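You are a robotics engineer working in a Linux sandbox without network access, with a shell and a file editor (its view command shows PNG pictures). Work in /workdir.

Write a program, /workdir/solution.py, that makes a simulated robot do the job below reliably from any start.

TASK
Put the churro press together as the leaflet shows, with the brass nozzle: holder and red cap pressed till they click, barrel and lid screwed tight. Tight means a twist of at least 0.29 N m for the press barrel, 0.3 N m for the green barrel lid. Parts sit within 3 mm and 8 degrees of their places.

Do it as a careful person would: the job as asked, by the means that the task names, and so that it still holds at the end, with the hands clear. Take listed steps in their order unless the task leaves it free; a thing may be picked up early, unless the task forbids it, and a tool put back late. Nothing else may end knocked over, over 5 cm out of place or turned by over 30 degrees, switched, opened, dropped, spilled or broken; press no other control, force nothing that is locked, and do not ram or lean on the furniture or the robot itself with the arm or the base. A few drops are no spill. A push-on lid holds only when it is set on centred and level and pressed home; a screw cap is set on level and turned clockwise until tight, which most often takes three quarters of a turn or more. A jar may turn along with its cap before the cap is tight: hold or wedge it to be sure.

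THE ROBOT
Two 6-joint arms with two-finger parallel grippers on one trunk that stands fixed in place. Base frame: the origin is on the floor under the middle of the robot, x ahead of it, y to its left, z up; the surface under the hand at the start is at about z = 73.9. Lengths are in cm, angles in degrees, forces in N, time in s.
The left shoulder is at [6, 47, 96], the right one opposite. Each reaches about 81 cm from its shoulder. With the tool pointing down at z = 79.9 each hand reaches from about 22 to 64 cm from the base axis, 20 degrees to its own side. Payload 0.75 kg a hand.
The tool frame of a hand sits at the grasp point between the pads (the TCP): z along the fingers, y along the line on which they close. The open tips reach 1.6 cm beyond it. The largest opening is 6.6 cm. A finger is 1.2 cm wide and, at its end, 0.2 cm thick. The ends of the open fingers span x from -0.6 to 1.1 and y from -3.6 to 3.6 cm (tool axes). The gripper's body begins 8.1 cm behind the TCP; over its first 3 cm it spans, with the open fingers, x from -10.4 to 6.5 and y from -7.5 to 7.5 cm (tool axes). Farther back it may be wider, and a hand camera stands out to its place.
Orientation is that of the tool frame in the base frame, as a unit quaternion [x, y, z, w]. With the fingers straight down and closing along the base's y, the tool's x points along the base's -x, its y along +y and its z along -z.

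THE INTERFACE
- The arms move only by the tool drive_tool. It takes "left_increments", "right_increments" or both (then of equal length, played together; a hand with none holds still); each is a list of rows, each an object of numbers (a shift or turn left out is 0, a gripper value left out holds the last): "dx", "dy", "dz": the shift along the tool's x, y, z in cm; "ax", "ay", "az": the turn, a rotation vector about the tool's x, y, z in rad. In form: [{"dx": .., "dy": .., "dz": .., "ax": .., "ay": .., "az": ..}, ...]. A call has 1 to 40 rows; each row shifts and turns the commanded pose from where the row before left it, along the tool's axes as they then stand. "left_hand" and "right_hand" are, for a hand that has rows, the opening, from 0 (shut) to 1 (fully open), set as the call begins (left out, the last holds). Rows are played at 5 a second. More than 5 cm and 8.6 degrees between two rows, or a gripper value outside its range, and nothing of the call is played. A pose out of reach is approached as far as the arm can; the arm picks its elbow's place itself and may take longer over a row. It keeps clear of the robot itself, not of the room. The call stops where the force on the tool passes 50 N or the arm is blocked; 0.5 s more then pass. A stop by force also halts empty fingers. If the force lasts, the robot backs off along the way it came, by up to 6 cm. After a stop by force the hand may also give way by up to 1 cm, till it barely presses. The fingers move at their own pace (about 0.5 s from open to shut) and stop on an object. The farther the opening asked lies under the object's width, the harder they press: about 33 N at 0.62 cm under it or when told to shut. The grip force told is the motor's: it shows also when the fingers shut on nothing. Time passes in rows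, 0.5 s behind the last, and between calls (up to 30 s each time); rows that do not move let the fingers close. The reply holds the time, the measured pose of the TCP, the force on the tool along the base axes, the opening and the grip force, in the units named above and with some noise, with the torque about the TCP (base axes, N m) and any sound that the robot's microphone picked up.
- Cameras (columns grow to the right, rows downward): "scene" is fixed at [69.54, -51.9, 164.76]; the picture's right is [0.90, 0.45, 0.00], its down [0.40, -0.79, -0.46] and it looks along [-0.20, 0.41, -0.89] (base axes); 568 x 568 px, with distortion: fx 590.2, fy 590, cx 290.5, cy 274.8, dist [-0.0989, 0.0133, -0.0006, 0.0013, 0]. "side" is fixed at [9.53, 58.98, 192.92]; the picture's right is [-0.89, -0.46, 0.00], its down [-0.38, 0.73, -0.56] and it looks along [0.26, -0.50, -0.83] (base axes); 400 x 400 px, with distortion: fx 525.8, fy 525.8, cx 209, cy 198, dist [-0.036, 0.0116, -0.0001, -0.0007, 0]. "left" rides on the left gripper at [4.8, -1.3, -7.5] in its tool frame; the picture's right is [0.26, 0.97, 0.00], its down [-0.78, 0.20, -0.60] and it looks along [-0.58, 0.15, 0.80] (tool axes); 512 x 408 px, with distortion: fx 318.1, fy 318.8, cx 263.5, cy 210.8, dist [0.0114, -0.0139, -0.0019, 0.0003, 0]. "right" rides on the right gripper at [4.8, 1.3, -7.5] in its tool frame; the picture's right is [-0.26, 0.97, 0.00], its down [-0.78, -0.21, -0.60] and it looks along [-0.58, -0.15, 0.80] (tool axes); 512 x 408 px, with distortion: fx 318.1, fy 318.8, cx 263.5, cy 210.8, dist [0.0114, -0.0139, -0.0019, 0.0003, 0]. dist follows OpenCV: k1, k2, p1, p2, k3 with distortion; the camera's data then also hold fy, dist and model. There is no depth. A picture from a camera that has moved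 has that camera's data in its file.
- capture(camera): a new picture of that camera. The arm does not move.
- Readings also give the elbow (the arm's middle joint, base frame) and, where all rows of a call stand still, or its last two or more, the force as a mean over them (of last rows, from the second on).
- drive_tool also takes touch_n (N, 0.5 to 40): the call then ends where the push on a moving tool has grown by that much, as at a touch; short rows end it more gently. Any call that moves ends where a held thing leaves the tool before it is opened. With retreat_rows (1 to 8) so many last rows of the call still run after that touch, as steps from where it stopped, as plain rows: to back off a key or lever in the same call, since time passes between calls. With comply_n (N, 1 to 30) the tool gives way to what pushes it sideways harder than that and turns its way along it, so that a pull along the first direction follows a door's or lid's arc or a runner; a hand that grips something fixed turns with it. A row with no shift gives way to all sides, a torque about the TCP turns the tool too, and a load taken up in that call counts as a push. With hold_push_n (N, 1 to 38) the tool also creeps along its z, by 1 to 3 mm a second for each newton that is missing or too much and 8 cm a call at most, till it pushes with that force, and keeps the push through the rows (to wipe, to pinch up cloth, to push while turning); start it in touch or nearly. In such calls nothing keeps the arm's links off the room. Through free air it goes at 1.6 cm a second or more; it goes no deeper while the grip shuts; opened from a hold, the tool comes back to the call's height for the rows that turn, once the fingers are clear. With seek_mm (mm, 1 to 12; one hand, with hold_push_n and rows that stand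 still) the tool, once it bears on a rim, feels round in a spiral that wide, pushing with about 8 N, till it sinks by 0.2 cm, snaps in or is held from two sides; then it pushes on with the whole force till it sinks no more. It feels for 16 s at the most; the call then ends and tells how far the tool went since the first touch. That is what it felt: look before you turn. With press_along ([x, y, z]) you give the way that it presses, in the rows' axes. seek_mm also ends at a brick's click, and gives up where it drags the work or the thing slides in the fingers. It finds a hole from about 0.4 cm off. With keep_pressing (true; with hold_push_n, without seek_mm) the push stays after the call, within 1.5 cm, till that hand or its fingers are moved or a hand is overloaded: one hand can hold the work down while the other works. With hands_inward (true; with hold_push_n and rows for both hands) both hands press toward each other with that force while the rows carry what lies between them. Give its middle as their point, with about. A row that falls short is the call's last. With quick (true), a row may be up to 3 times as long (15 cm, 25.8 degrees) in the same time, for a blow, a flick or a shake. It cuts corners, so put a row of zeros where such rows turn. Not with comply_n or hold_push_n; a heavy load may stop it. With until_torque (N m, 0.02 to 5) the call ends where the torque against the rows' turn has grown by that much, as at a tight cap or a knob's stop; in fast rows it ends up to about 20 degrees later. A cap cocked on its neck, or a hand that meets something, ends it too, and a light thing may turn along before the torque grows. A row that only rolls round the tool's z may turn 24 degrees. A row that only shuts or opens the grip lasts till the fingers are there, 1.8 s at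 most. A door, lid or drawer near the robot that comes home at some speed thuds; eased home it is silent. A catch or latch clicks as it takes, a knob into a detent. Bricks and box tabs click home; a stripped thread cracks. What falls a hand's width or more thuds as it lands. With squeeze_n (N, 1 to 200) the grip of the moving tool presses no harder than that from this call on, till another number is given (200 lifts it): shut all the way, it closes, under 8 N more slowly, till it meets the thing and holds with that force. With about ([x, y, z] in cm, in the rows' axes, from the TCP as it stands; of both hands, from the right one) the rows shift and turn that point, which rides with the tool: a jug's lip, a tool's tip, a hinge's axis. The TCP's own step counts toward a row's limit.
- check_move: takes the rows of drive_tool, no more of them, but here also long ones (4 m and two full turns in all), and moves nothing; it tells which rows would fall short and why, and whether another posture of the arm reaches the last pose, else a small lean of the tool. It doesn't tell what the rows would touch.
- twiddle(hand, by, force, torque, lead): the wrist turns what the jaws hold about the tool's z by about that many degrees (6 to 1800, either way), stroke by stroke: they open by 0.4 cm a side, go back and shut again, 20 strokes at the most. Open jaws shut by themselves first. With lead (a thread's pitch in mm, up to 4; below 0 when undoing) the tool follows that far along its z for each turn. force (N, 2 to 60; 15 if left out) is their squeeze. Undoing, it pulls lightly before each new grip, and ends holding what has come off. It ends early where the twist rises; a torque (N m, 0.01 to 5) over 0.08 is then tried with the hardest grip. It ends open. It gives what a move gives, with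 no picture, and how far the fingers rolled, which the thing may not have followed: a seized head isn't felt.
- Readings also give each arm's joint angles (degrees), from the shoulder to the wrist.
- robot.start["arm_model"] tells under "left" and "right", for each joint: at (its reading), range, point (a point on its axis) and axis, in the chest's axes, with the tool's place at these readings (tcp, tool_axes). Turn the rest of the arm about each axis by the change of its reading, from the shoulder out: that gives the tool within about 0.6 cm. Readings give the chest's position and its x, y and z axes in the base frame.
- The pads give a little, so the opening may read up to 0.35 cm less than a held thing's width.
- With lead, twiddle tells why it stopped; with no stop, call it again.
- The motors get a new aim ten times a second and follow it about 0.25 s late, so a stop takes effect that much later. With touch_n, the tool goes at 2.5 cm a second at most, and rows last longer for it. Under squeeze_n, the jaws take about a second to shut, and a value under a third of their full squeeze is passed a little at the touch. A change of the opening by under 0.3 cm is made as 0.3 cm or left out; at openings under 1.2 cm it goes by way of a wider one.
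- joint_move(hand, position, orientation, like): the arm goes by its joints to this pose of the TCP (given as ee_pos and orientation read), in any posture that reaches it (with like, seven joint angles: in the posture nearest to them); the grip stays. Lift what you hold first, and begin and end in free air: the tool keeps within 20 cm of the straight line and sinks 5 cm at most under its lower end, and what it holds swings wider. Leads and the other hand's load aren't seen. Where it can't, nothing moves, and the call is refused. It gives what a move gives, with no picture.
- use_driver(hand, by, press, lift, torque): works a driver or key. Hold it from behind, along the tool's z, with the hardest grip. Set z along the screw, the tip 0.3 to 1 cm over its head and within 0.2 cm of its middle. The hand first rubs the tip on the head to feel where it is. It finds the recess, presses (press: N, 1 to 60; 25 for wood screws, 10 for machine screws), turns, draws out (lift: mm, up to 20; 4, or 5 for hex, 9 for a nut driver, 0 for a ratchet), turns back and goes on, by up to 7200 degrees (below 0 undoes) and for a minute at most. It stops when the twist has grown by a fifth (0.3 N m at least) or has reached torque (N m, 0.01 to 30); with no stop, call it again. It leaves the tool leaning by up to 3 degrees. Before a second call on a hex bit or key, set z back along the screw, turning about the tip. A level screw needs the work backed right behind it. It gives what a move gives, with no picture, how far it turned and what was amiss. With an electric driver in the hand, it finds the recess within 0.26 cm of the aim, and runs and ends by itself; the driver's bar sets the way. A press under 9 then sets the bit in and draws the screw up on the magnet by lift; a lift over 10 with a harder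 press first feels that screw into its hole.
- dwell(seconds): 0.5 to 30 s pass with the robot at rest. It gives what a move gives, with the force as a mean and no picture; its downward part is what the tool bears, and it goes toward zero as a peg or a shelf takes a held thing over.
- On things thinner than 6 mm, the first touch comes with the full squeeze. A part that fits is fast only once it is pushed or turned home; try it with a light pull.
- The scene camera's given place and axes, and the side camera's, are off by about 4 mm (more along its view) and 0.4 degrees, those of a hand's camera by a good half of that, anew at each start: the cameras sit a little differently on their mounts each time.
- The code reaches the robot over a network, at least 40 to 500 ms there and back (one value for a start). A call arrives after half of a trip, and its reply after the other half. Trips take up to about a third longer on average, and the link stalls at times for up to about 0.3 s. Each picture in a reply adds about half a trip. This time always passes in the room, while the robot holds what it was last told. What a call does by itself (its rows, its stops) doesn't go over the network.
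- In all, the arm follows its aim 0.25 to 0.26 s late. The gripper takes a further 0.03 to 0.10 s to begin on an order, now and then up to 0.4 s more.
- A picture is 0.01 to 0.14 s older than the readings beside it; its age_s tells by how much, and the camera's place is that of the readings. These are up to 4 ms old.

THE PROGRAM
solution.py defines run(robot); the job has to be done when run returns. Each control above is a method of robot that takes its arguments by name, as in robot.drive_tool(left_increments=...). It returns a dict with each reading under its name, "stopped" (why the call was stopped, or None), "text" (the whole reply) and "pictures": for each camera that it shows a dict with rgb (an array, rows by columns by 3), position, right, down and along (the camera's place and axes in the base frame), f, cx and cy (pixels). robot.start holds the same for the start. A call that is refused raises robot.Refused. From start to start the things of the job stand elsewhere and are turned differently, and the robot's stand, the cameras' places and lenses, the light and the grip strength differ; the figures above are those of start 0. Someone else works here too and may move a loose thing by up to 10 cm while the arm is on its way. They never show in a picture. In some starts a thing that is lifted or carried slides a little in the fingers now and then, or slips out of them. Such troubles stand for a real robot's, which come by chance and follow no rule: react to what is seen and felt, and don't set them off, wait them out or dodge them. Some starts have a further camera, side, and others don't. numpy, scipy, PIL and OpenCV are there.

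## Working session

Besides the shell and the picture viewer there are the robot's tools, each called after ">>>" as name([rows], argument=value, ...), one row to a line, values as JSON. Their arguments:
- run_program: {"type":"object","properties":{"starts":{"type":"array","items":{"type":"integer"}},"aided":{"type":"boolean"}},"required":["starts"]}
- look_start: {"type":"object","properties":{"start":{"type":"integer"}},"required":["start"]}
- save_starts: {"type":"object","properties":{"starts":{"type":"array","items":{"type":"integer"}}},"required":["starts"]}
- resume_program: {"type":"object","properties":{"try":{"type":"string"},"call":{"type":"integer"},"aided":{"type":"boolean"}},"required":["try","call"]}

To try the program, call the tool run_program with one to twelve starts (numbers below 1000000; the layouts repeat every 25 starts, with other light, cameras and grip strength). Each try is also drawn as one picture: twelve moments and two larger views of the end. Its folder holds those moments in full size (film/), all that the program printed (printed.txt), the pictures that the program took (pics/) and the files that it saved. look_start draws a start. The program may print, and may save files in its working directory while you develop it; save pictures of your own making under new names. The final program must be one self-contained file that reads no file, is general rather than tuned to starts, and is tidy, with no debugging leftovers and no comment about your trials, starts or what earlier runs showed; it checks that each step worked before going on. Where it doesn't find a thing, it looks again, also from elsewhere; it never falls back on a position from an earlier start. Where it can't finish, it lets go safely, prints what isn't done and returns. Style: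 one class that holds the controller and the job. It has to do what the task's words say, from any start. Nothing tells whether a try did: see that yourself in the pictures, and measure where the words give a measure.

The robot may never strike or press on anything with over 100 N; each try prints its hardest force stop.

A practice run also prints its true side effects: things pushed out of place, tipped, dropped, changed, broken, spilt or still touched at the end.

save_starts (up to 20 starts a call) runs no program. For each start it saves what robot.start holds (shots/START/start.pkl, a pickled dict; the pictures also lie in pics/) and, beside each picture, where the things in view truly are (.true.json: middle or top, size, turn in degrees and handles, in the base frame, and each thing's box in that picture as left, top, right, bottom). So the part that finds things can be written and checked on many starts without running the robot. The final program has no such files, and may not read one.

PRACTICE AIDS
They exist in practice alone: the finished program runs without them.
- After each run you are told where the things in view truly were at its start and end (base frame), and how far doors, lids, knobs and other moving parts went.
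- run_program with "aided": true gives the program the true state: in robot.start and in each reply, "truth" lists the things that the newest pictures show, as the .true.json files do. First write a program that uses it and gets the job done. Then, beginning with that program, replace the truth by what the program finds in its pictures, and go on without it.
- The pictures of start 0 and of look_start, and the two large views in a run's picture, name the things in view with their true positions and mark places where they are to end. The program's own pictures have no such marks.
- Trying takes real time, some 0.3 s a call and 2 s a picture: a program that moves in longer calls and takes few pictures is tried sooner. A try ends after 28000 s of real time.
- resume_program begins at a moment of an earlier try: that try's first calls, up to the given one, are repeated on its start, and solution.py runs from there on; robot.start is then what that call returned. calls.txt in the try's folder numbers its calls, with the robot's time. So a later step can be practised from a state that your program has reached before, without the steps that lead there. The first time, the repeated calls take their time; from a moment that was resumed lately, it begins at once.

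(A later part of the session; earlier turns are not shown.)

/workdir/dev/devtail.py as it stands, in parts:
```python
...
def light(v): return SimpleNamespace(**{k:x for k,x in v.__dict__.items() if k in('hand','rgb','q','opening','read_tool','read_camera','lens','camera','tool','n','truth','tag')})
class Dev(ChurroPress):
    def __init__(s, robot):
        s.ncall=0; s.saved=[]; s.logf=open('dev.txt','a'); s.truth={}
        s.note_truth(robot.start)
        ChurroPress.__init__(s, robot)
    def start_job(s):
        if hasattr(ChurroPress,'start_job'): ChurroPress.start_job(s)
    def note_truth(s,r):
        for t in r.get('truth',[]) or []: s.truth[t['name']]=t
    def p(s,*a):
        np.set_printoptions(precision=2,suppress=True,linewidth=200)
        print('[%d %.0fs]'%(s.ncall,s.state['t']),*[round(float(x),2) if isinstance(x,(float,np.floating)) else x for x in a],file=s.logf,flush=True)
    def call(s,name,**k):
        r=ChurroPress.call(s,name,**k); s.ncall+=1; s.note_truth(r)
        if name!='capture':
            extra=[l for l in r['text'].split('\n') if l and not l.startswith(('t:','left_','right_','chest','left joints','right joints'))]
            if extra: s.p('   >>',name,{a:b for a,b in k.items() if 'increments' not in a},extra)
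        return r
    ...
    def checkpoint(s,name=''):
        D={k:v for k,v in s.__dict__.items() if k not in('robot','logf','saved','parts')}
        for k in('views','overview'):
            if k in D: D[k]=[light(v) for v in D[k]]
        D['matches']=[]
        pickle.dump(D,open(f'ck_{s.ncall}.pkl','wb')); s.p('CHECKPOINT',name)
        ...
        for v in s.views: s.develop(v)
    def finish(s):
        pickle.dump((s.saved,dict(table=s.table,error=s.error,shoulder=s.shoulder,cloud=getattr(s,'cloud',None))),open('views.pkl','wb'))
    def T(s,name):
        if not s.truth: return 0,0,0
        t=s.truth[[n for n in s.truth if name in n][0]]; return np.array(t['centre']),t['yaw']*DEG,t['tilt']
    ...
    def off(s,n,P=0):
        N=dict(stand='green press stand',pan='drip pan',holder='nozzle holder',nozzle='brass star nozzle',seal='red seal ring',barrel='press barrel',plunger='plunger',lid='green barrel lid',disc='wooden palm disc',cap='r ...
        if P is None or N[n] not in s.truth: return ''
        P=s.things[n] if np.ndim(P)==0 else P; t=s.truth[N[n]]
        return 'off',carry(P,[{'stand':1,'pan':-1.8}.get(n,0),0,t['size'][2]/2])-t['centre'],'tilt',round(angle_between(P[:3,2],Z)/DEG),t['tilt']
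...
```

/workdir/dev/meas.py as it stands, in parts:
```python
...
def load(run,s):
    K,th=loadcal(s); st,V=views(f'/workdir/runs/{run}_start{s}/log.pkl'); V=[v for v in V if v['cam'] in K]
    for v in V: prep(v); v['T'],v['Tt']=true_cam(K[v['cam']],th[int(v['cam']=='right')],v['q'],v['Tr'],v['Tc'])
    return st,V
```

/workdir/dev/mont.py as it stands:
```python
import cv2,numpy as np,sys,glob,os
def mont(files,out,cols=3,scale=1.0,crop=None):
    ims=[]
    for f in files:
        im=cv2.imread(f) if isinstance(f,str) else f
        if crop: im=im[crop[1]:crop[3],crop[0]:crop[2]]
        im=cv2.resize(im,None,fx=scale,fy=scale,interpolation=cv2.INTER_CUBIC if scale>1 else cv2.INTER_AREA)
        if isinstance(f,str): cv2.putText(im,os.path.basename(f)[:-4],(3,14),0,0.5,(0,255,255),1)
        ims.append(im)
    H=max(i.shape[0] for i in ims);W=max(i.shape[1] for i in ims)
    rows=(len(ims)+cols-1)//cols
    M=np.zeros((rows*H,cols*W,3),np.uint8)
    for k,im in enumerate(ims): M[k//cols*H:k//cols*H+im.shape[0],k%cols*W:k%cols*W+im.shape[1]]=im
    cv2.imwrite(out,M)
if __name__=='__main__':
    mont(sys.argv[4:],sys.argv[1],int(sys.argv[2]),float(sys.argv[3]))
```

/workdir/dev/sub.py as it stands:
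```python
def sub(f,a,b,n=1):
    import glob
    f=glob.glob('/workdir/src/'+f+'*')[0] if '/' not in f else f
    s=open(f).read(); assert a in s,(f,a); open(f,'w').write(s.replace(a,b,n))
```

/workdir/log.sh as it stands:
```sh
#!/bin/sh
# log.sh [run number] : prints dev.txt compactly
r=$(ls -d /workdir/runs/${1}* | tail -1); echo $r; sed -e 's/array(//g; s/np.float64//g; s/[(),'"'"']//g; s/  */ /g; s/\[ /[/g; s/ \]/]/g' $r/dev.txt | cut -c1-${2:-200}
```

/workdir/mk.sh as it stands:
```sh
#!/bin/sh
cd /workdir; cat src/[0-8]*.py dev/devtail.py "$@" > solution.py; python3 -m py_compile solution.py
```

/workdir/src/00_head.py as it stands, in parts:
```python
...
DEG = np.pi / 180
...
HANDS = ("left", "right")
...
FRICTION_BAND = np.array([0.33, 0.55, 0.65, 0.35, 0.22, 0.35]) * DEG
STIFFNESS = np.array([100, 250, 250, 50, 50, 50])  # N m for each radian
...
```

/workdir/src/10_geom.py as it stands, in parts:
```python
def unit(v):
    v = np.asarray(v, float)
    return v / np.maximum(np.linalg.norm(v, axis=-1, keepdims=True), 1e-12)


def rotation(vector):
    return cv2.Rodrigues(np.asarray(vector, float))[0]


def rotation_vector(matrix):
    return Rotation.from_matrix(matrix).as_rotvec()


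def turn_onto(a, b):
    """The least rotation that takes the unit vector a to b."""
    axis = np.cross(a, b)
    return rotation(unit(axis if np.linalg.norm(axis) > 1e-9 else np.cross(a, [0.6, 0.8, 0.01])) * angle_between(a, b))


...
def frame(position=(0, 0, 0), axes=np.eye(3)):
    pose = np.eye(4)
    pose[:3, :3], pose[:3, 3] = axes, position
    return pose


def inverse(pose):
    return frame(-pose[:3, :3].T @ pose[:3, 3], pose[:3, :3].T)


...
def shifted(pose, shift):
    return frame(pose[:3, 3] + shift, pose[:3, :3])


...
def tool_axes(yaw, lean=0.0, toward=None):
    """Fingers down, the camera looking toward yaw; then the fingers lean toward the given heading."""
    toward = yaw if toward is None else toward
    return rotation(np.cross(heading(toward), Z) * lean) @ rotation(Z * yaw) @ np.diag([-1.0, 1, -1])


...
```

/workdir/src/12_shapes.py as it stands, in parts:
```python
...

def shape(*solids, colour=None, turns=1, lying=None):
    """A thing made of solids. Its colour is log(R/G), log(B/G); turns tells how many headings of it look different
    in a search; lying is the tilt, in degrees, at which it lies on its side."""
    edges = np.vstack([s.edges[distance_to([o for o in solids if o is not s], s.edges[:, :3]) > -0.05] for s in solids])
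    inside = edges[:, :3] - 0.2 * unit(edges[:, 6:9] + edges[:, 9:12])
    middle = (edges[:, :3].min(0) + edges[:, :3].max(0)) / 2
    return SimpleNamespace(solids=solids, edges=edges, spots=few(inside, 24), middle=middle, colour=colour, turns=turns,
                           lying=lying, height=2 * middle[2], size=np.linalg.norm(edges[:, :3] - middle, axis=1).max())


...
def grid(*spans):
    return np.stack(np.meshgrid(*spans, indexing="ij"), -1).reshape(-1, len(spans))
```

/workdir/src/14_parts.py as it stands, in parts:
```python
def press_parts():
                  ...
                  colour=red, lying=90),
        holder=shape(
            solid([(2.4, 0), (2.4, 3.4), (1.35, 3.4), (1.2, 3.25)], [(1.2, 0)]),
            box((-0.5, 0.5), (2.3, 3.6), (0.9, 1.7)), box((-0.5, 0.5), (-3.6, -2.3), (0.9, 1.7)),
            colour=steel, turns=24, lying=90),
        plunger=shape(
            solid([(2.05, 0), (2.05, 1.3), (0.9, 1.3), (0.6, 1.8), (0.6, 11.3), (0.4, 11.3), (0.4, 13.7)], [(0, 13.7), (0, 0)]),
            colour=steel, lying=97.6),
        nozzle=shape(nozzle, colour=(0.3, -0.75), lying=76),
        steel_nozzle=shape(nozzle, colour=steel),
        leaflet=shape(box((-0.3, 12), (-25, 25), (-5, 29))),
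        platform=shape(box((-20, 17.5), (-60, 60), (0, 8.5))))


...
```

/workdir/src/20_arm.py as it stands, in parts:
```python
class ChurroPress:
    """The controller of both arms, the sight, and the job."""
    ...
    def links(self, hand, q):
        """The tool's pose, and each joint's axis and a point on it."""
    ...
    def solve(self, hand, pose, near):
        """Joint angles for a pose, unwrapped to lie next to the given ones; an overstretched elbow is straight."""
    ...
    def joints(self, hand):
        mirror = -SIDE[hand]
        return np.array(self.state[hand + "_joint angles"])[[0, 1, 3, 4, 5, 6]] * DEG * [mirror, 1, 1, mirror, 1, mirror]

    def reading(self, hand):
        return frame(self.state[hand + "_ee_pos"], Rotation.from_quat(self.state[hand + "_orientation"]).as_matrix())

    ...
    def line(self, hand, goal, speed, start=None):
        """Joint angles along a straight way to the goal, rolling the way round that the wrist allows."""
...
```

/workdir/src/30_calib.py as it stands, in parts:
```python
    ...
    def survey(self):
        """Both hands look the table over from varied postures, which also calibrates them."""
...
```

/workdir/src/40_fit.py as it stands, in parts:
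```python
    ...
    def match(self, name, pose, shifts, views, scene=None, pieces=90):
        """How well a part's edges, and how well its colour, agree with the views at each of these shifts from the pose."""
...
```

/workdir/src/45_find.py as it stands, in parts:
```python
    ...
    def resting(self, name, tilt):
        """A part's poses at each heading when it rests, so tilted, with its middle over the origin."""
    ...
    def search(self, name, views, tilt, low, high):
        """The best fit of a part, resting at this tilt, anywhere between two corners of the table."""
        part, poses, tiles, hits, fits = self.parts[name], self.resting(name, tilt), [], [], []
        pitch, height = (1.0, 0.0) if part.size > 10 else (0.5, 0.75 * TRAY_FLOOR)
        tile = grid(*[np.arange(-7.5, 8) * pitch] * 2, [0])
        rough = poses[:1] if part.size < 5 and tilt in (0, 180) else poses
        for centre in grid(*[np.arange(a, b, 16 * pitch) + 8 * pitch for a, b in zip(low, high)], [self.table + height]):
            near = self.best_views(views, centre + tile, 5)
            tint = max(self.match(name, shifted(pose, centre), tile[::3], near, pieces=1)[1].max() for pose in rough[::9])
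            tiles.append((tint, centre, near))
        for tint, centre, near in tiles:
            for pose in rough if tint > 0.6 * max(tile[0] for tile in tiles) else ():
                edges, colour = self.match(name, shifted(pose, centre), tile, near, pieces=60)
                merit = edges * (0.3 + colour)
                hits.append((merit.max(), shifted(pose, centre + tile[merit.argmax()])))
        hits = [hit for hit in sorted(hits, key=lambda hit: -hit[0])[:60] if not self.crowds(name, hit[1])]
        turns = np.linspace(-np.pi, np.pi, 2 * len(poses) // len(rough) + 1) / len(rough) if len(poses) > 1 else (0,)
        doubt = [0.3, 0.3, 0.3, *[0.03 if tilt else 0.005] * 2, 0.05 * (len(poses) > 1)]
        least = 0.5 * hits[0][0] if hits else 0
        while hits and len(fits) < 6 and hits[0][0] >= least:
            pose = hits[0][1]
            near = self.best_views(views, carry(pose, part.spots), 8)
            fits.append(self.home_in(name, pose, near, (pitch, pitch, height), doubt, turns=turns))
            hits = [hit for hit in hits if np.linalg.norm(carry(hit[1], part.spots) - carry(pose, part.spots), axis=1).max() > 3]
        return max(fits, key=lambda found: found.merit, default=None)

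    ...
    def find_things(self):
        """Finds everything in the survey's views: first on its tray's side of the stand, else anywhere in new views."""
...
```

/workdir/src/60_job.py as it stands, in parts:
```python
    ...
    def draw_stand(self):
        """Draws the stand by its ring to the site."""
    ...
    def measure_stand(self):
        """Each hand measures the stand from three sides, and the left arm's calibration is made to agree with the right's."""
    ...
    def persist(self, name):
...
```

View /workdir/pics/a.png

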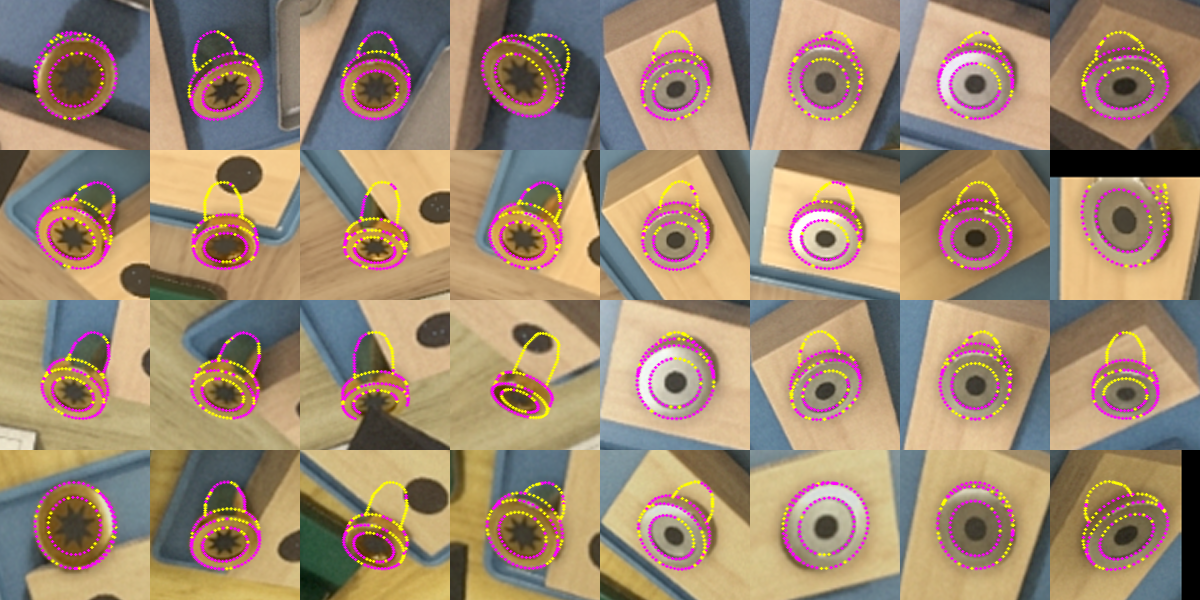

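```bash
cd /workdir && grep -h " sight " runs/031_start{0,1,2}/dev.txt runs/0{14,15,16,17,18,19,2?,30}_start22/dev.txt | awk '{printf "%s %s/%s/%s\n",$4,$5,$6,$7}' | sort | uniq | awk '{a[$1]=a[$1]" "$2} END{for(k in a)print k,a[k]}'; ./log.sh 031_start1 230 | grep "stroke\|inspect\|push" | cut -c1-215
```

```text
pan  0.52/0.39/0.7 0.76/0.52/0.74 0.76/0.53/0.71 0.77/0.53/0.72
stand  0.57/0.5/0.85 0.57/0.53/0.85 0.57/0.54/0.77 0.58/0.32/0.69 0.58/0.33/0.72 0.59/0.52/0.85 0.59/0.56/0.82 0.6/0.31/0.64 0.6/0.51/0.78 0.61/0.34/0.62 0.61/0.38/0.68 0.62/0.31/0.7 0.62/0.31/0.71
barrel  0.44/0.29/0.74 0.6/0.49/0.5 0.63/0.28/0.73 0.64/0.36/0.73 0.65/0.3/0.74 0.66/0.34/0.64 0.66/0.34/0.65 0.68/0.35/0.61
cap  0.52/0.52/0.43 0.58/0.41/0.72 0.58/0.54/0.44 0.59/0.4/0.44
lid  0.46/0.42/0.77 0.47/0.39/0.77 0.51/0.39/0.77 0.55/0.38/0.7
right_tray  0.73/0.31/0.47 0.76/0.35/0.67 0.82/0.44/0.63 0.84/0.18/0.37 0.93/0.32/0.54 0.93/0.33/0.49 0.96/0.34/0.48
plunger  0.15/0.02/0.53 0.53/0.31/0.54 0.53/0.37/0.81 0.57/0.32/0.56 0.57/0.33/0.59 0.58/0.31/0.39 0.6/0.14/0.5 0.63/0.17/0.55 0.73/0.33/0.56
holder  0.62/0.42/0.7 0.64/0.4/0.68 0.66/0.43/0.61 0.72/0.46/0.7
seal  0.66/0.42/0.01 0.73/0.57/0.7 0.77/0.75/0.61 0.78/0.6/0.7 0.79/0.59/0.68 0.79/0.6/0.62 0.79/0.75/0.58 0.79/0.75/0.6 0.79/0.76/0.58 0.8/0.6/0.67 0.8/0.6/0.7 0.8/0.61/0.69 0.82/0.6/0.24
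disc  0.48/0.36/0.78 0.48/0.39/0.79 0.49/0.36/0.8 0.49/0.44/0.89 0.49/0.45/0.89
nozzle  0.51/0.33/0.54 0.54/0.39/0.63 0.56/0.4/0.6 0.58/0.39/0.63 0.58/0.42/0.6 0.61/0.41/0.58 0.65/0.41/0.63 0.65/0.42/0.59 0.65/0.52/0.74
left_tray  0.66/0.3/0.38 0.71/0.2/0.42 0.74/0.26/0.31 0.77/0.25/0.2 0.91/0.21/0.44
[137 267s] inspect pan 0.66 0.61 [0.01 -0.08 0.13] [-0.39 0.44] true [-1. -0.03 1.65] 0.0 0
[176 322s] inspect holder 0.65 0.59 [0.07 -0. 0.72] [-0.31 -0.34] true [-0. -0.08 7.65] -2.0 1
[191 340s] push 28 [0.04 -0.04 0.03] [-2.8 5. 21.1] [-0.05 -0.14 0.1]
[200 356s] inspect holder 0.68 0.62 [0.06 -0.01 -0.13] [-1.14 -0.38] true [-0. -0.08 6.85] -1.0 0
[239 413s] inspect nozzle 0.6 0.62 [0.1 0.07 0.06] [-1.53 -0.05] true [0. 0.02 6.4] 157.0 0
[279 480s] inspect seal 0.68 0.28 [-0.04 -0.21 -0.1] [-0.81 -1.1] true [-0.1 0.02 10.2] 32.0 0
[315 533s] inspect barrel 0.65 0.43 [0.04 -0.17 0.6] [-0.21 0.32] true [0. 0.02 9.6] -7.0 0
[361 594s] stroke 0.08 30 [0.07 0.07 0.04 0.02 0.06 0.06 0.06 0.08 0.08 0.08 0.05 0.06] [0.06 0.1 0.18] true [0. 0.02 9.5] 53.0 0 -89.0
[397 643s] stroke 0.09 28 [0.08 0.11 0.06 0.09 0.02 0.08 0.06 -0.01 0.05 0.08 0.1 0.03] [0.09 0.05 0.29] true [0. 0.02 9.3] 117.0 0 -89.0
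[440 698s] stroke 0.11 28 [-0.01 0.02 0.04 0.08 0.04 0.06 0.06 0.07 0.08 0.11 0.05 0.06] [0.08 -0.06 0.06] true [0.1 -0.1 9.2] 182.0 1 -90.0
[478 750s] stroke 0.09 28 [0.03 0.14 0.05 0.06 0.07 0.08 0.06 0.06 0.04 0.05 0.08 0.04] [0.1 -0.01 0.15] true [0. -0.1 9.] 247.0 0 -90.0
[496 777s] stroke 0.09 3 [0. 0.04 -0.18] [-0.07 0.21 -0.12] true [0.1 0. 9.] 242.0 1 -90.0
[518 805s] stroke 0.11 12 [0. 0.23 0.33 0.39 0.32 0.38 0.51 0.6 0.59 0.64 0.65 0.57] [-0.09 -0.06 -0.06] true [0.08 0.02 9.] 235.0 0 -101.0
[538 832s] stroke 0.09 9 [0. 0.24 0.58 0.61 0.63 0.58 0.6 0.62 0.72] [-0.04 0.03 -0.02] true [-0.03 0.05 9.] 235.0 0 -116.0
[548 854s] inspect barrel 0.65 0.42 [0.13 0.06 -0.08] [-0.13 0.2] true [-0.03 0.05 9.] 235.0 0
[595 926s] inspect plunger 0.51 0.45 [0.02 -0.02 -0.03] [-0.26 -0.31] true [-0.03 0.05 11.1] 16.0 0
[628 986s] inspect lid 0.48 0.45 [0.02 -0.05 0.71] [0.03 -1.08] true [0.06 0.1 19.9] 101.0 0
[674 1045s] stroke 0.13 27 [0.05 0.05 0.07 0.06 0.02 0.01 0.03 0.04 0.08 0. 0.01 0.02] [0.02 -0.14 0.12] true [-0.03 0.05 19.7] 170.0 0 -116.0
[710 1094s] stroke 0.11 27 [0.04 0.08 0.03 0.07 0.05 0.06 0.09 0.06 0.05 0.02 0.03 0.01] [0.01 0. 0.18] true [-0.03 0.05 19.6] 237.0 0 -116.0
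[745 1143s] stroke 0.11 27 [0.02 0.05 0.09 0.04 0.09 0.02 0.04 0.04 0.02 0.01 0.01 0.07] [0.01 -0.03 0.17] true [0.02 -0.04 19.4] -55.0 0 -116.0
[788 1195s] stroke 0.12 31 [0.17 0.2 0.24 0.26 0.3 0.26 0.36 0.3 0.32 0.42 0.6 0.4] [-0.04 -0.02 0.13] true [0.02 -0.04 19.3] 82.0 0 -116.0
[807 1219s] stroke 0.14 9 [0. 0.34 0.61 0.63 0.6 0.63 0.68 0.69 0.72] [0. -0.22 0.02] true [0.08 0.03 19.3] 81.0 0 -129.0
[817 1243s] inspect lid 0.47 0.41 [-0.07 0.29 0.08] [-0.32 -0.83] true [0.08 0.03 19.3] 81.0 0
[854 1301s] inspect disc 0.5 0.58 [0.01 0.04 0.03] [0.9 1.2] true [0.02 0.1 22.25] 90.0 1
[888 1359s] inspect cap 0.59 0.64 [0.03 0.03 0.27] [-0.36 -0.27] true [0.08 0.03 24.05] 51.0 0
[905 1379s] push 32 [-0.04 0.22 -0.02] [-5.7 -12.4 23.7] [0.13 -0.2 0.07]
[914 1395s] inspect cap 0.58 0.65 [0. 0.01 0.16] [-0.09 -0.24] true [0.08 0.03 23.95] 51.0 0
```

```bash
cd /workdir && python3 - <<'E'
exec(open('dev/sub.py').read())
sub('dev/devtail.py',"""        r=ChurroPress.call(s,name,**k); s.ncall+=1; s.note_truth(r)
""","""        r=ChurroPress.call(s,name,**k); s.ncall+=1; s.note_truth(r)
        for h in HANDS:
            if h+'_increments' in k: RAW.append(dict(n=s.ncall,hand=h,aim=s.aim[h],read=s.reading(h),q=s.joints(h),F=np.r_[r[h+'_force'],r[h+'_moment']],load=s.held[h] and s.held[h].name,by=[f.name for f in traceback.extract_stack()[-7:-2]],way=sys._getframe(2).f_locals.get('way'),free=sys._getframe(2).f_locals.get('free')))
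""")
sub('dev/devtail.py',"class Dev(ChurroPress):","RAW=[]\nclass Dev(ChurroPress):")
sub('dev/devtail.py',"    def finish(s):\n","    def finish(s):\n        pickle.dump((RAW,{k:v for k,v in s.robot.start.items() if k!='pictures'}),open('raw.pkl','wb'))\n")
sub('12','''def shape(*solids, colour=None, turns=1, lying=None):
    """A thing made of solids. Its colour is log(R/G), log(B/G); turns tells how many headings of it look different
    in a search; lying is the tilt, in degrees, at which it lies on its side."""''','''def shape(*solids, colour=None, above=-np.inf, turns=1, lying=None):
    """A thing made of solids. Its colour, log(R/G) and log(B/G), shows above some height; turns tells how many
    headings of it look different in a search; lying is the tilt, in degrees, at which it lies on its side."""''')
sub('12',"    inside = edges[:, :3] - 0.2 * unit(edges[:, 6:9] + edges[:, 9:12])\n","    inside = (edges[:, :3] - 0.2 * unit(edges[:, 6:9] + edges[:, 9:12]))[edges[:, 2] > above]\n")
sub('14','''        nozzle=shape(nozzle, colour=(0.3, -0.75), lying=76),
        steel_nozzle=shape(nozzle, colour=steel),
''','''        steel_nozzle=shape(nozzle, colour=steel, above=4.5),
        nozzle=shape(nozzle, colour=(0.27, -0.8), above=4.5, lying=76),
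''')
sub('45','''        part, poses, tiles, hits, fits = self.parts[name], self.resting(name, tilt), [], [], []''','''        part, poses, hits, fits = self.parts[name], self.resting(name, tilt), [], []''')
sub('45','''            tint = max(self.match(name, shifted(pose, centre), tile[::3], near, pieces=1)[1].max() for pose in rough[::9])
            tiles.append((tint, centre, near))
        for tint, centre, near in tiles:
            for pose in rough if tint > 0.6 * max(tile[0] for tile in tiles) else ():
''','''            for pose in rough:
''')
E
cat > dev/e1.py <<'E'
def experiment(d):
    d.survey(); d.find_things(); d.checkpoint(); d.draw_stand(); d.measure_stand(); d.done.append('stand')
    for n in ('pan','holder'):
        d.clicks=0; d.persist(n); d.done.append(n); d.checkpoint()
E
./mk.sh dev/e1.py
```

```text
(no output)
```

>>> run_program(starts=[4,5], aided=true)

```text
start 4: the program ran to its end; ended at 341 s after 182 calls; force stops 0; side effects: none; picture: runs/032_start4/film.png
truly, at the start (base frame, cm): green press stand middle [47.6, 0.3, 77.7], turned -95.0 degrees; drip pan middle [53.9, 31.6, 75.4], turned -94.0 degrees; brass star nozzle middle [52.5, 24.0, 76.3], turned 173.0 degrees; red seal ring middle [45.1, 27.1, 74.4], turned -94.0 degrees; plunger middle [56.1, -25.9, 80.8], turned 32.0 degrees; wooden palm disc middle [47.9, -31.5, 74.8], turned 179.0 degrees; nozzle holder middle [43.1, -12.6, 75.7], turned -131.0 degrees; press barrel middle [54.4, -15.4, 79.7], turned -94.0 degrees; green barrel lid middle [44.8, -23.0, 75.0], turned -35.0 degrees; red end cap middle [42.0, -34.7, 74.8], turned 75.0 degrees; plain steel nozzle middle [48.3, 18.7, 76.5], turned -94.0 degrees; nozzle tray middle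 [51.8, 24.9, 75.7], turned -94.0 degrees; plunger tray middle [48.2, -24.4, 74.0], turned -94.0 degrees
truly, at the end (base frame, cm): green press stand middle [30.9, -1.5, 77.7], turned -92.0 degrees; drip pan middle [27.1, -1.2, 76.4], turned -93.0 degrees; brass star nozzle middle [52.5, 24.0, 76.3], turned 173.0 degrees; red seal ring middle [45.1, 27.1, 74.4], turned -94.0 degrees; plunger middle [56.1, -25.9, 80.8], turned 32.0 degrees; wooden palm disc middle [47.9, -31.5, 74.8], turned 179.0 degrees; nozzle holder middle [29.9, -1.4, 81.9], turned -93.0 degrees; press barrel middle [54.4, -15.4, 79.7], turned -94.0 degrees; green barrel lid middle [44.8, -23.0, 75.0], turned -35.0 degrees; red end cap middle [42.0, -34.7, 74.8], turned 75.0 degrees; plain steel nozzle middle [48.3, 18.7, 76.5], turned -94.0 degrees; plunger tray middle [48.2, -24.4, 74.0], turned -94.0 degrees; nozzle tray middle [51.8, 24.9, 75.7], turned -94.0 degrees

start 5: the program ran to its end; ended at 346 s after 184 calls; force stops 0; side effects: none; picture: runs/032_start5/film.png
truly, at the start (base frame, cm): green press stand middle [55.0, -1.7, 78.7], turned -87.0 degrees; drip pan middle [50.9, 30.0, 76.4], turned -91.0 degrees; brass star nozzle middle [40.5, 13.1, 77.3], turned -24.0 degrees; red seal ring middle [42.4, 25.0, 75.4], turned -91.0 degrees; plunger middle [61.5, -24.4, 81.8], turned -84.0 degrees; wooden palm disc middle [64.0, -32.5, 75.8], turned 164.0 degrees; nozzle holder middle [50.5, -18.4, 76.7], turned 34.0 degrees; press barrel middle [60.6, -15.5, 80.7], turned -84.0 degrees; green barrel lid middle [53.5, -37.0, 76.0], turned 88.0 degrees; red end cap middle [42.6, -25.5, 75.2], turned -167.0 degrees; plain steel nozzle middle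 [46.1, 16.7, 77.5], turned -91.0 degrees; nozzle tray middle [49.2, 23.2, 76.7], turned -91.0 degrees; plunger tray middle [56.1, -25.5, 75.0], turned -84.0 degrees
truly, at the end (base frame, cm): green press stand middle [30.5, -2.0, 78.7], turned -88.0 degrees; drip pan middle [26.7, -2.2, 77.4], turned -88.0 degrees; brass star nozzle middle [40.5, 13.1, 77.3], turned -24.0 degrees; red seal ring middle [42.4, 25.0, 75.4], turned -91.0 degrees; plunger middle [61.5, -24.4, 81.8], turned -84.0 degrees; wooden palm disc middle [64.0, -32.5, 75.8], turned 164.0 degrees; nozzle holder middle [29.5, -2.0, 82.9], turned 91.0 degrees; press barrel middle [60.6, -15.5, 80.7], turned -84.0 degrees; green barrel lid middle [53.5, -37.0, 76.0], turned 88.0 degrees; red end cap middle [42.6, -25.5, 75.2], turned -167.0 degrees; plain steel nozzle middle [46.1, 16.7, 77.5], turned -91.0 degrees; nozzle tray middle [49.2, 23.2, 76.7], turned -91.0 degrees; plunger tray middle [56.1, -25.5, 75.0], turned -84.0 degrees; small teal t-shirt middle [57.7, 50.3, 78.2], its own corners (two of the hem, then the upper outer ends) [[51.1, 49.5, 74.9], [55.7, 50.3, 74.9], [61.9, 41.8, 75.6], [52.4, 54.8, 74.9]], the middle of its top edge [67.0, 49.1, 74.9], 18% lying open; white washing tub middle [57.6, 49.6, 76.9], turned -84.0 degrees
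```

```bash
cd /workdir; grep -h "find " runs/032_start{4,5}/dev.txt | awk '{printf "%s%s ",$4,$5}'; echo; cat > dev/lagfit.py <<'E'
exec(open('/workdir/dev/off.py').read())
from scipy.optimize import least_squares
def grav(d,h,q):
    pose, axes, points = d.links(h, q)
    masses = ((0.8, 0.3 * points[1] + 0.7 * points[2]), (0.9, (points[2] + points[4]) / 2),(1.0, points[4] + 8 * pose[:3, 2]))
    g=np.zeros(6)
    for joint, link in ((1, 0), (2, 1), (3, 2), (4, 2)):
        lever = sum(mass * (place - points[joint]) for mass, place in masses[link:])
        g[joint] = 0.098 * (lever[0] * axes[joint][1] - lever[1] * axes[joint][0])
    return g
for run in sys.argv[1:]:
  RAW,st=pickle.load(open(f'runs/{run}/raw.pkl','rb')); d=ChurroPress(SimpleNamespace(start=st))
  for h in HANDS:
    R=[r for r in RAW if r['hand']==h and r['free'] and r['way'] is not None and r['by'][-1]=='follow' and not r['load']]
    A0=d.reading(h); Q=np.array([d.solve(h,r['read'],r['q']) for r in R]); W=np.array([r['way'] for r in R]); G=np.array([grav(d,h,q) for q in Q])
    prev=np.array([[x for x in RAW if x['hand']==h and x['n']<r['n']][-1]['q'] if i else r['q'] for i,r in enumerate(R)]); ok=(np.abs(Q-prev)>1*DEG)&(W!=0)
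    def lead(p): D=A0@frame(p[:3],rotation(p[3:6]*DEG))@inverse(A0); return np.array([d.solve(h,D@r['aim'],q)-q for r,q in zip(R,Q)])/DEG
    def res(p,useD,useG): return np.r_[((lead(p*useD)-W*p[6:12]-G*p[12:18]*useG-p[18:24]*(1-useD))[ok]),p*1e-3]
    print(run,h,len(R),ok.sum(0),'start',A0[:3,3],rotation_vector(A0[:3,:3].T@tool_axes(0))/DEG)
    for useD,useG in ((0,1),(1,0),(1,1)):
        f=least_squares(res,np.r_[np.zeros(6),FRICTION_BAND/DEG,np.zeros(12)],args=(useD,useG),loss='soft_l1',f_scale=.1); p=f.x
        E=(lead(p*useD)-W*p[6:12]-G*p[12:18]*useG-p[18:24]*(1-useD))
        print(' ',useD,useG,'rms',np.sqrt((E**2*ok).sum(0)/ok.sum(0)),'D',p[:6],'band',p[6:12],'g',p[12:18])
E
python3 dev/lagfit.py 032_start4 032_start5
```

```text
stand[0.69] left_tray[0.53] right_tray[0.63] pan[0.66] barrel[0.61 lid[0.64] disc[0.76] seal[0.68] cap[0.47] holder[0.59] plunger[0.54] steel_nozzle[0.5] nozzle[0.47] stand[0.64] left_tray[0.56] right_tray[0.65] pan[0.77] barrel[0.49 lid[0.61] disc[0.62] seal[0.47] cap[0.33] holder[0.58] plunger[0.39] steel_nozzle[0.51] nozzle[0.52] 
032_start4 left 37 [21 26 25 16 27 22] start [34.51  7.31 96.84] [ 1.03 -0.8  -0.34]
  0 1 rms [0.21 0.24 0.39 0.52 0.31 0.39] D [0. 0. 0. 0. 0. 0.] band [0.08 0.7  0.24 0.33 0.07 0.35] g [ 0.   -0.18 -0.1   3.06 -0.6   0.  ]
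  1 0 rms [0.14 0.5  0.36 0.44 0.37 0.25] D [-0.02 -0.06 -0.15  0.59 -0.06 -0.  ] band [0.22 0.42 0.23 0.16 0.18 0.38] g [0. 0. 0. 0. 0. 0.]
  1 1 rms [0.14 0.2  0.27 0.17 0.23 0.17] D [-0.03 -0.05 -1.09  1.18 -1.04  0.07] band [0.34 0.67 0.28 0.09 0.06 0.46] g [ 0.   -0.15 -0.09 -1.08 -1.14  0.  ]
032_start4 right 35 [17 27 27 11 28 23] start [ 30.17 -18.5  107.61] [-1.03 -0.8   0.23]
  0 1 rms [0.13 0.18 0.32 0.27 0.27 0.27] D [0. 0. 0. 0. 0. 0.] band [0.2  0.67 0.23 0.35 0.04 0.36] g [-0.   -0.19 -0.77  3.97 -0.1  -0.  ]
  1 0 rms [0.15 0.42 0.3  0.4  0.28 0.3 ] D [-0.04  0.07  0.11 -0.13  0.26  0.08] band [ 0.19  0.49  0.36 -0.05  0.05  0.38] g [0. 0. 0. 0. 0. 0.]
  1 1 rms [0.08 0.17 0.25 0.12 0.21 0.15] D [ 0.1  -0.05 -0.72 -0.91 -0.85 -0.01] band [0.29 0.64 0.4  0.12 0.06 0.3 ] g [ 0.   -0.14 -0.11 -0.36 -0.63  0.  ]
032_start5 left 29 [19 22 21 10 22 20] start [ 27.89   7.63 106.5 ] [ 1.26 -0.69 -0.23]
  0 1 rms [0.25 0.27 0.36 0.24 0.32 0.32] D [0. 0. 0. 0. 0. 0.] band [ 0.08  0.69  0.11  0.31 -0.    0.22] g [-0.   -0.2  -1.07  3.01  0.4  -0.  ]
  1 0 rms [0.16 0.5  0.36 0.3  0.38 0.25] D [-0.09 -0.03 -0.11  0.65  0.27 -0.11] band [ 0.12  0.4   0.37 -0.02 -0.    0.32] g [0. 0. 0. 0. 0. 0.]
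  1 1 rms [0.1  0.21 0.32 0.12 0.27 0.2 ] D [ 0.07  0.11 -0.98  1.29 -0.78 -0.01] band [0.28 0.62 0.38 0.06 0.04 0.35] g [ 0.   -0.15 -0.09 -1.27 -1.16  0.  ]
032_start5 right 37 [22 30 28 15 30 25] start [ 34.34 -29.93 109.49] [-0.46 -1.03  0.11]
  0 1 rms [0.13 0.13 0.5  0.35 0.32 0.23] D [0. 0. 0. 0. 0. 0.] band [0.3  0.76 0.26 0.42 0.17 0.39] g [-0.   -0.23 -0.55  3.45 -1.01  0.  ]
  1 0 rms [0.2  0.36 0.33 0.39 0.29 0.3 ] D [-0.13  0.18  0.12  0.23 -0.14  0.07] band [0.23 0.48 0.38 0.19 0.21 0.42] g [0. 0. 0. 0. 0. 0.]
  1 1 rms [0.14 0.16 0.2  0.15 0.18 0.2 ] D [ 0.02  0.07 -0.52 -0.5  -0.99  0.02] band [0.3  0.72 0.45 0.1  0.2  0.38] g [ 0.   -0.14 -0.12 -0.62 -0.83  0.  ]
```

```bash
cd /workdir && cat > dev/lagfit2.py <<'E'
exec(open('/workdir/dev/lagfit.py').read().split('for run in')[0])
for run in sys.argv[1:]:
  RAW,st=pickle.load(open(f'runs/{run}/raw.pkl','rb')); d=ChurroPress(SimpleNamespace(start=st))
  for h in HANDS:
    R=[r for r in RAW if r['hand']==h]
    A0=d.reading(h); Q=np.array([d.solve(h,r['read'],r['q']) for r in R]); G=np.array([grav(d,h,q) for q in Q])
    def JT(q):
        tool,axes,points=d.links(h,q); return np.c_[0.01*np.cross(axes,tool[:3,3]-points),axes]
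    T=np.array([-JT(q)@r['F'] for q,r in zip(Q,R)])
    def lead(p): D=A0@frame(p[:3],rotation(p[3:6]*DEG))@inverse(A0); return np.array([d.solve(h,D@r['aim'],q)-q for r,q in zip(R,Q)])
    def res(p): return T-p[6:12]*100*lead(p)-p[12:18]*G
    f=least_squares(lambda p:np.r_[(res(p)/[.25,.25,.2,.1,.1,.04]).ravel(),p*1e-3],np.r_[np.zeros(6),STIFFNESS/100,np.zeros(6)],loss='soft_l1'); p=f.x
    q0=d.joints(h); l0=(d.solve(h,A0@frame(p[:3],rotation(p[3:6]*DEG)),q0)-d.solve(h,A0,q0))/DEG
    print(run,h,len(R),'rms',res(p).std(0),'of',T.std(0),'\n  D',p[:6],rotation_vector(A0[:3,:3].T@tool_axes(0))/DEG,'K',p[6:12]*100,'g',p[12:18]*100,'lead0',l0,'G0',grav(d,h,q0))
E
python3 dev/lagfit2.py 032_start4 032_start5
```

```text
032_start4 left 77 rms [0.35 1.44 2.12 0.25 1.79 0.07] of [1.42 1.43 2.69 0.55 2.05 0.11] 
  D [-0.04 -0.02 -0.84  0.97 -0.76 -0.02] [ 1.03 -0.8  -0.34] K [ 66.82  -1.15 220.23  67.29 214.32  12.95] g [   0.     -6.36   43.66  127.46 1175.98    0.  ] lead0 [ 0.   -1.    0.02  0.04 -0.25 -0.02] G0 [ 0.    8.91  4.23  0.   -0.02  0.  ]
032_start4 right 63 rms [0.31 1.48 1.56 0.16 1.58 0.04] of [0.37 1.65 2.46 0.16 1.61 0.07] 
  D [-0.01  0.02 -0.79 -0.91 -1.2  -0.13] [-1.03 -0.8   0.23] K [ 47.4   28.22 197.45  -0.8  -43.89  10.7 ] g [  0.    -0.97  73.65   6.63 417.29   0.  ] lead0 [ 0.17 -0.81 -0.49 -0.32 -0.16  0.01] G0 [ 0.    6.13  4.24 -0.   -0.02  0.  ]
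032_start5 left 48 rms [0.27 1.09 1.24 0.16 1.4  0.05] of [0.33 1.14 2.26 0.16 1.57 0.07] 
  D [-0.14 -0.09 -0.92  1.24 -0.99  0.03] [ 1.26 -0.69 -0.23] K [  42.12   19.71  193.22    0.17 -150.26    8.32] g [   0.     -0.27   87.23   20.73 -111.36    0.  ] lead0 [-0.02 -0.55 -0.94  0.26 -0.07  0.05] G0 [ 0.    8.02  4.2   0.   -0.02  0.  ]
032_start5 right 94 rms [0.37 2.33 2.   0.29 1.63 0.06] of [1.62 2.91 3.12 0.5  1.94 0.09] 
  D [ 0.07 -0.01 -0.47 -0.51 -0.92  0.01] [-0.46 -1.03  0.11] K [ 70.43  58.13 262.34  56.78 155.85  10.38] g [ -0.    18.89  14.25 171.23 771.87   0.  ] lead0 [ 0.07 -0.72 -0.11 -0.04 -0.23  0.08] G0 [ 0.    5.1   4.22 -0.   -0.02  0.  ]
```

```bash
cd /workdir && cat > dev/lagfit3.py <<'E'
exec(open('/workdir/dev/lagfit.py').read().split('for run in')[0])
import matplotlib; matplotlib.use('Agg'); import matplotlib.pyplot as plt
fig,ax=plt.subplots(4,6,figsize=(18,10)); k=0
for run in sys.argv[1:]:
  RAW,st=pickle.load(open(f'runs/{run}/raw.pkl','rb')); d=ChurroPress(SimpleNamespace(start=st))
  for h in HANDS:
    R=[r for r in RAW if r['hand']==h]
    A0=d.reading(h); Q=np.array([d.solve(h,r['read'],r['q']) for r in R]); G=np.array([grav(d,h,q) for q in Q]); dQ=np.diff(Q,axis=0,prepend=[d.joints(h)])/DEG
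    fr=np.array([r['by'][-1]=='follow' and bool(r['free']) for r in R]); W=np.array([r['way'] if f else np.zeros(6) for r,f in zip(R,fr)]); ok=(np.abs(dQ)>1)&(W!=0)
    def lead(p): D=A0@frame(p[:3],rotation(p[3:6]*DEG))@inverse(A0); return np.array([d.solve(h,D@r['aim'],q)-q for r,q in zip(R,Q)])/DEG
    f=least_squares(lambda p:np.r_[(lead(p)-W*p[6:12]-G*p[12:18])[ok],p*1e-3],np.r_[np.zeros(6),FRICTION_BAND/DEG,np.zeros(6)],loss='soft_l1',f_scale=.1); p=f.x
    L=lead(p)-G*p[12:18]
    for j in range(6):
        x=np.where(W[:,j]!=0,W[:,j],np.sign(dQ[:,j]))*np.log10(1+np.abs(dQ[:,j])/.03)
        ax[k,j].scatter(x[fr],L[fr,j],c=np.arange(len(R))[fr],s=18,cmap='jet'); ax[k,j].grid(); ax[k,j].set_ylim(-1.3,1.3)
    k+=1
plt.tight_layout(); plt.savefig('pics/a.png',dpi=65)
E
python3 dev/lagfit3.py 032_start4 032_start5
```

```text
Traceback (most recent call last):
  File "/workdir/dev/lagfit3.py", line 2, in <module>
    import matplotlib; matplotlib.use('Agg'); import matplotlib.pyplot as plt
    ^^^^^^^^^^^^^^^^^
ModuleNotFoundError: No module named 'matplotlib'
```

View /workdir/pics/a.png

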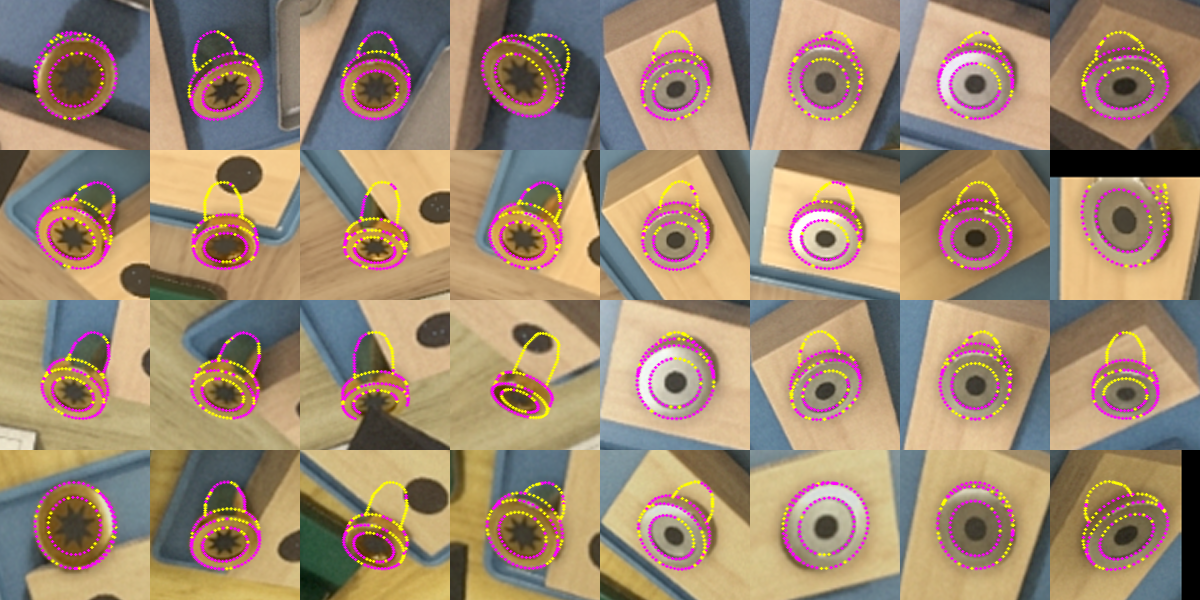

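```bash
cd /workdir && python3 - <<'E'
s=open('dev/lagfit3.py').read()
s=s.replace("import matplotlib; matplotlib.use('Agg'); import matplotlib.pyplot as plt\nfig,ax=plt.subplots(4,6,figsize=(18,10)); k=0","im=np.full((800,1200,3),255,np.uint8); k=0")
s=s.replace("ax[k,j].scatter(x[fr],L[fr,j],c=np.arange(len(R))[fr],s=18,cmap='jet'); ax[k,j].grid(); ax[k,j].set_ylim(-1.3,1.3)","""cx,cy=100+200*j,100+200*k; cv2.rectangle(im,(cx-100,cy-100),(cx+100,cy+100),(0,0,0)); cv2.line(im,(cx,cy-100),(cx,cy+100),(200,200,200))
        for y in (-1,-.5,0,.5,1): cv2.line(im,(cx-100,int(cy-y*75)),(cx+100,int(cy-y*75)),(210,210,210))
        for i in np.flatnonzero(fr): cv2.circle(im,(int(cx+x[i]*27),int(cy-L[i,j]*75)),3,(0,0,255) if R[i]['load'] else (0,160,0) if 'travel' in R[i]['by'] else (255,0,0) if R[i]['n']>42 else (150,150,150),-1)""")
s=s.replace("plt.tight_layout(); plt.savefig('pics/a.png',dpi=65)","cv2.imwrite('pics/a.png',im)")
open('dev/lagfit3.py','w').write(s)
E
python3 dev/lagfit3.py 032_start4 032_start5 && echo ok
```

```text
ok
```

View /workdir/pics/a.png

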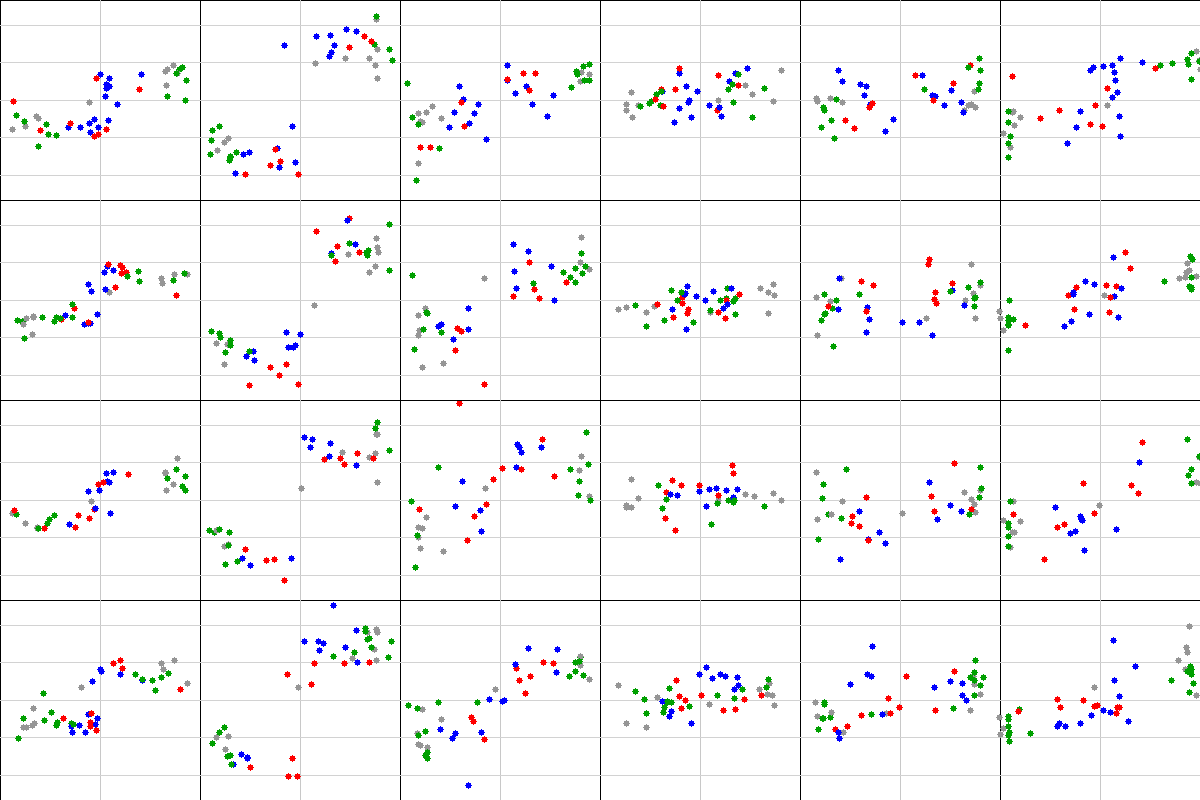

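```bash
cd /workdir && cat > dev/lagfit4.py <<'E'
exec(open('/workdir/dev/lagfit.py').read().split('for run in')[0])
from scipy.optimize import minimize
S=[]
for run in sys.argv[1:]:
  RAW,st=pickle.load(open(f'runs/{run}/raw.pkl','rb')); d=ChurroPress(SimpleNamespace(start=st))
  for h in HANDS:
    R=[r for r in RAW if r['hand']==h]
    A0=d.reading(h); Q=np.array([d.solve(h,r['read'],r['q']) for r in R]); G=np.array([grav(d,h,q) for q in Q]); dQ=np.diff(Q,axis=0,prepend=[d.joints(h)])/DEG
    C0=frame(A0[:3,3]+.8*Z,turn_onto(A0[:3,2],-Z)@A0[:3,:3]); D=C0@inverse(A0); rows=[]
    if int(run[:3])>32: D=np.eye(4)
    for r,q,g,dq in zip(R,Q,G,dQ):
        if r['by'][-1]=='follow' and r['free']:
            tool,axes,points=d.links(h,q); J=np.c_[np.cross(axes,tool[:3,3]-points),axes].T; J0=np.c_[np.cross(axes,A0[:3,3]-points),axes].T
            rows.append(SimpleNamespace(L0=(d.solve(h,r['aim'],q)-q)/DEG,L=(d.solve(h,D@r['aim'],q)-q)/DEG,g=g,dq=dq,w=r['way'],J=J*DEG,Ji=np.linalg.inv(J0)/DEG*[1,1,1,DEG,DEG,DEG],n=r['n'],load=r['load']))
    S.append(rows)
def old():
    E=[]
    for rows in S:
        lag=np.stack([np.zeros(6),FRICTION_BAND/DEG],1); P=np.tile(np.diag([.5,.12])**2,(6,1,1))
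        for r in rows:
            if r.n>42: E.append((np.linalg.norm(r.J[:3]@((r.L0-lag[:,0]-r.w*lag[:,1])*(r.w!=0))),np.abs(r.dq).max()))
            P[:,0,0]+=.05**2+(.02*np.linalg.norm(r.dq))**2; P[:,1,1]+=.02**2
            for j in np.flatnonzero(r.w):
                row=np.array([1,r.w[j]]); k=P[j]@row/(row@P[j]@row+.06**2); lag[j]+=k*(r.L0[j]-row@lag[j]); P[j]-=np.outer(k,row@P[j])
            lag[:,1]=np.clip(lag[:,1],.4*FRICTION_BAND/DEG,1.8*FRICTION_BAND/DEG)
    return np.array(E)
def new(t,useD=1):
    walk,far,bw,noise,pn,sb,sg=np.exp(t); E=[]
    for rows in S:
        x=np.r_[np.zeros(6),.3,.7,.38,.1,.12,.35,np.zeros(6),0,-.145,-.1,-.8,-.9,0]; P=np.diag(np.r_[[sb]*6,[.08]*6,useD*np.array([.1,.1,.25,.1,.15,.1]),sg*np.array([0,.02,.03,.3,.3,0])]**2)
        for r in rows:
            m=r.w!=0; H=np.c_[np.eye(6),np.diag(r.w),r.Ji,np.diag(r.g)]; e=r.L-H@x
            if r.n>42: E.append((np.linalg.norm(r.J[:3]@(e*m)),np.abs(r.dq).max()))
            P+=np.diag(np.r_[[walk**2+(far*np.linalg.norm(r.dq[:5]))**2]*6,[bw**2]*6,np.zeros(12)])
            H=H[m]; N=noise**2*np.eye(6)+pn**2*r.Ji[:,:3]@r.Ji[:,:3].T; K=P@H.T@np.linalg.inv(H@P@H.T+N[m][:,m]); x=x+K@e[m]; P=P-K@H@P
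    return np.array(E)
def show(n,E): print(n,*[(int(m.sum()),np.r_[np.sqrt((E[m,0]**2).mean()),np.percentile(E[m,0],(50,90,100))].round(3).tolist()) for m in (E[:,1]<1,(E[:,1]>=1)&(E[:,1]<10),E[:,1]>=10)])
show('old',old()); t=np.log([.03,.002,.01,.08,.05,.2,1]); show('new',new(t)); show('noD',new(t,0))
for u in (1,0):
    f=minimize(lambda t:(new(t,u)[:,0]**2).mean(),t,method='Nelder-Mead',options=dict(maxfev=300)); print(np.exp(f.x).round(4).tolist()); show('opt',new(f.x,u))
E
python3 dev/lagfit4.py 032_start4 032_start5
```

```text
old (44, [0.169, 0.137, 0.247, 0.363]) (33, [0.35, 0.223, 0.437, 1.067]) (49, [0.396, 0.313, 0.573, 0.889])
new (44, [0.164, 0.132, 0.202, 0.386]) (33, [0.208, 0.147, 0.326, 0.511]) (49, [0.186, 0.156, 0.312, 0.361])
noD (44, [0.153, 0.121, 0.225, 0.395]) (33, [0.211, 0.15, 0.325, 0.509]) (49, [0.192, 0.156, 0.323, 0.372])
[0.2677, 0.0, 0.0301, 0.5313, 0.2356, 0.0671, 1.0009]
opt (44, [0.146, 0.122, 0.203, 0.36]) (33, [0.192, 0.129, 0.295, 0.484]) (49, [0.172, 0.149, 0.251, 0.338])
[10.2611, 0.0, 1.2632, 18.3182, 8.4489, 0.7735, 1.0224]
opt (44, [0.145, 0.12, 0.208, 0.349]) (33, [0.194, 0.137, 0.303, 0.483]) (49, [0.177, 0.153, 0.251, 0.346])
```

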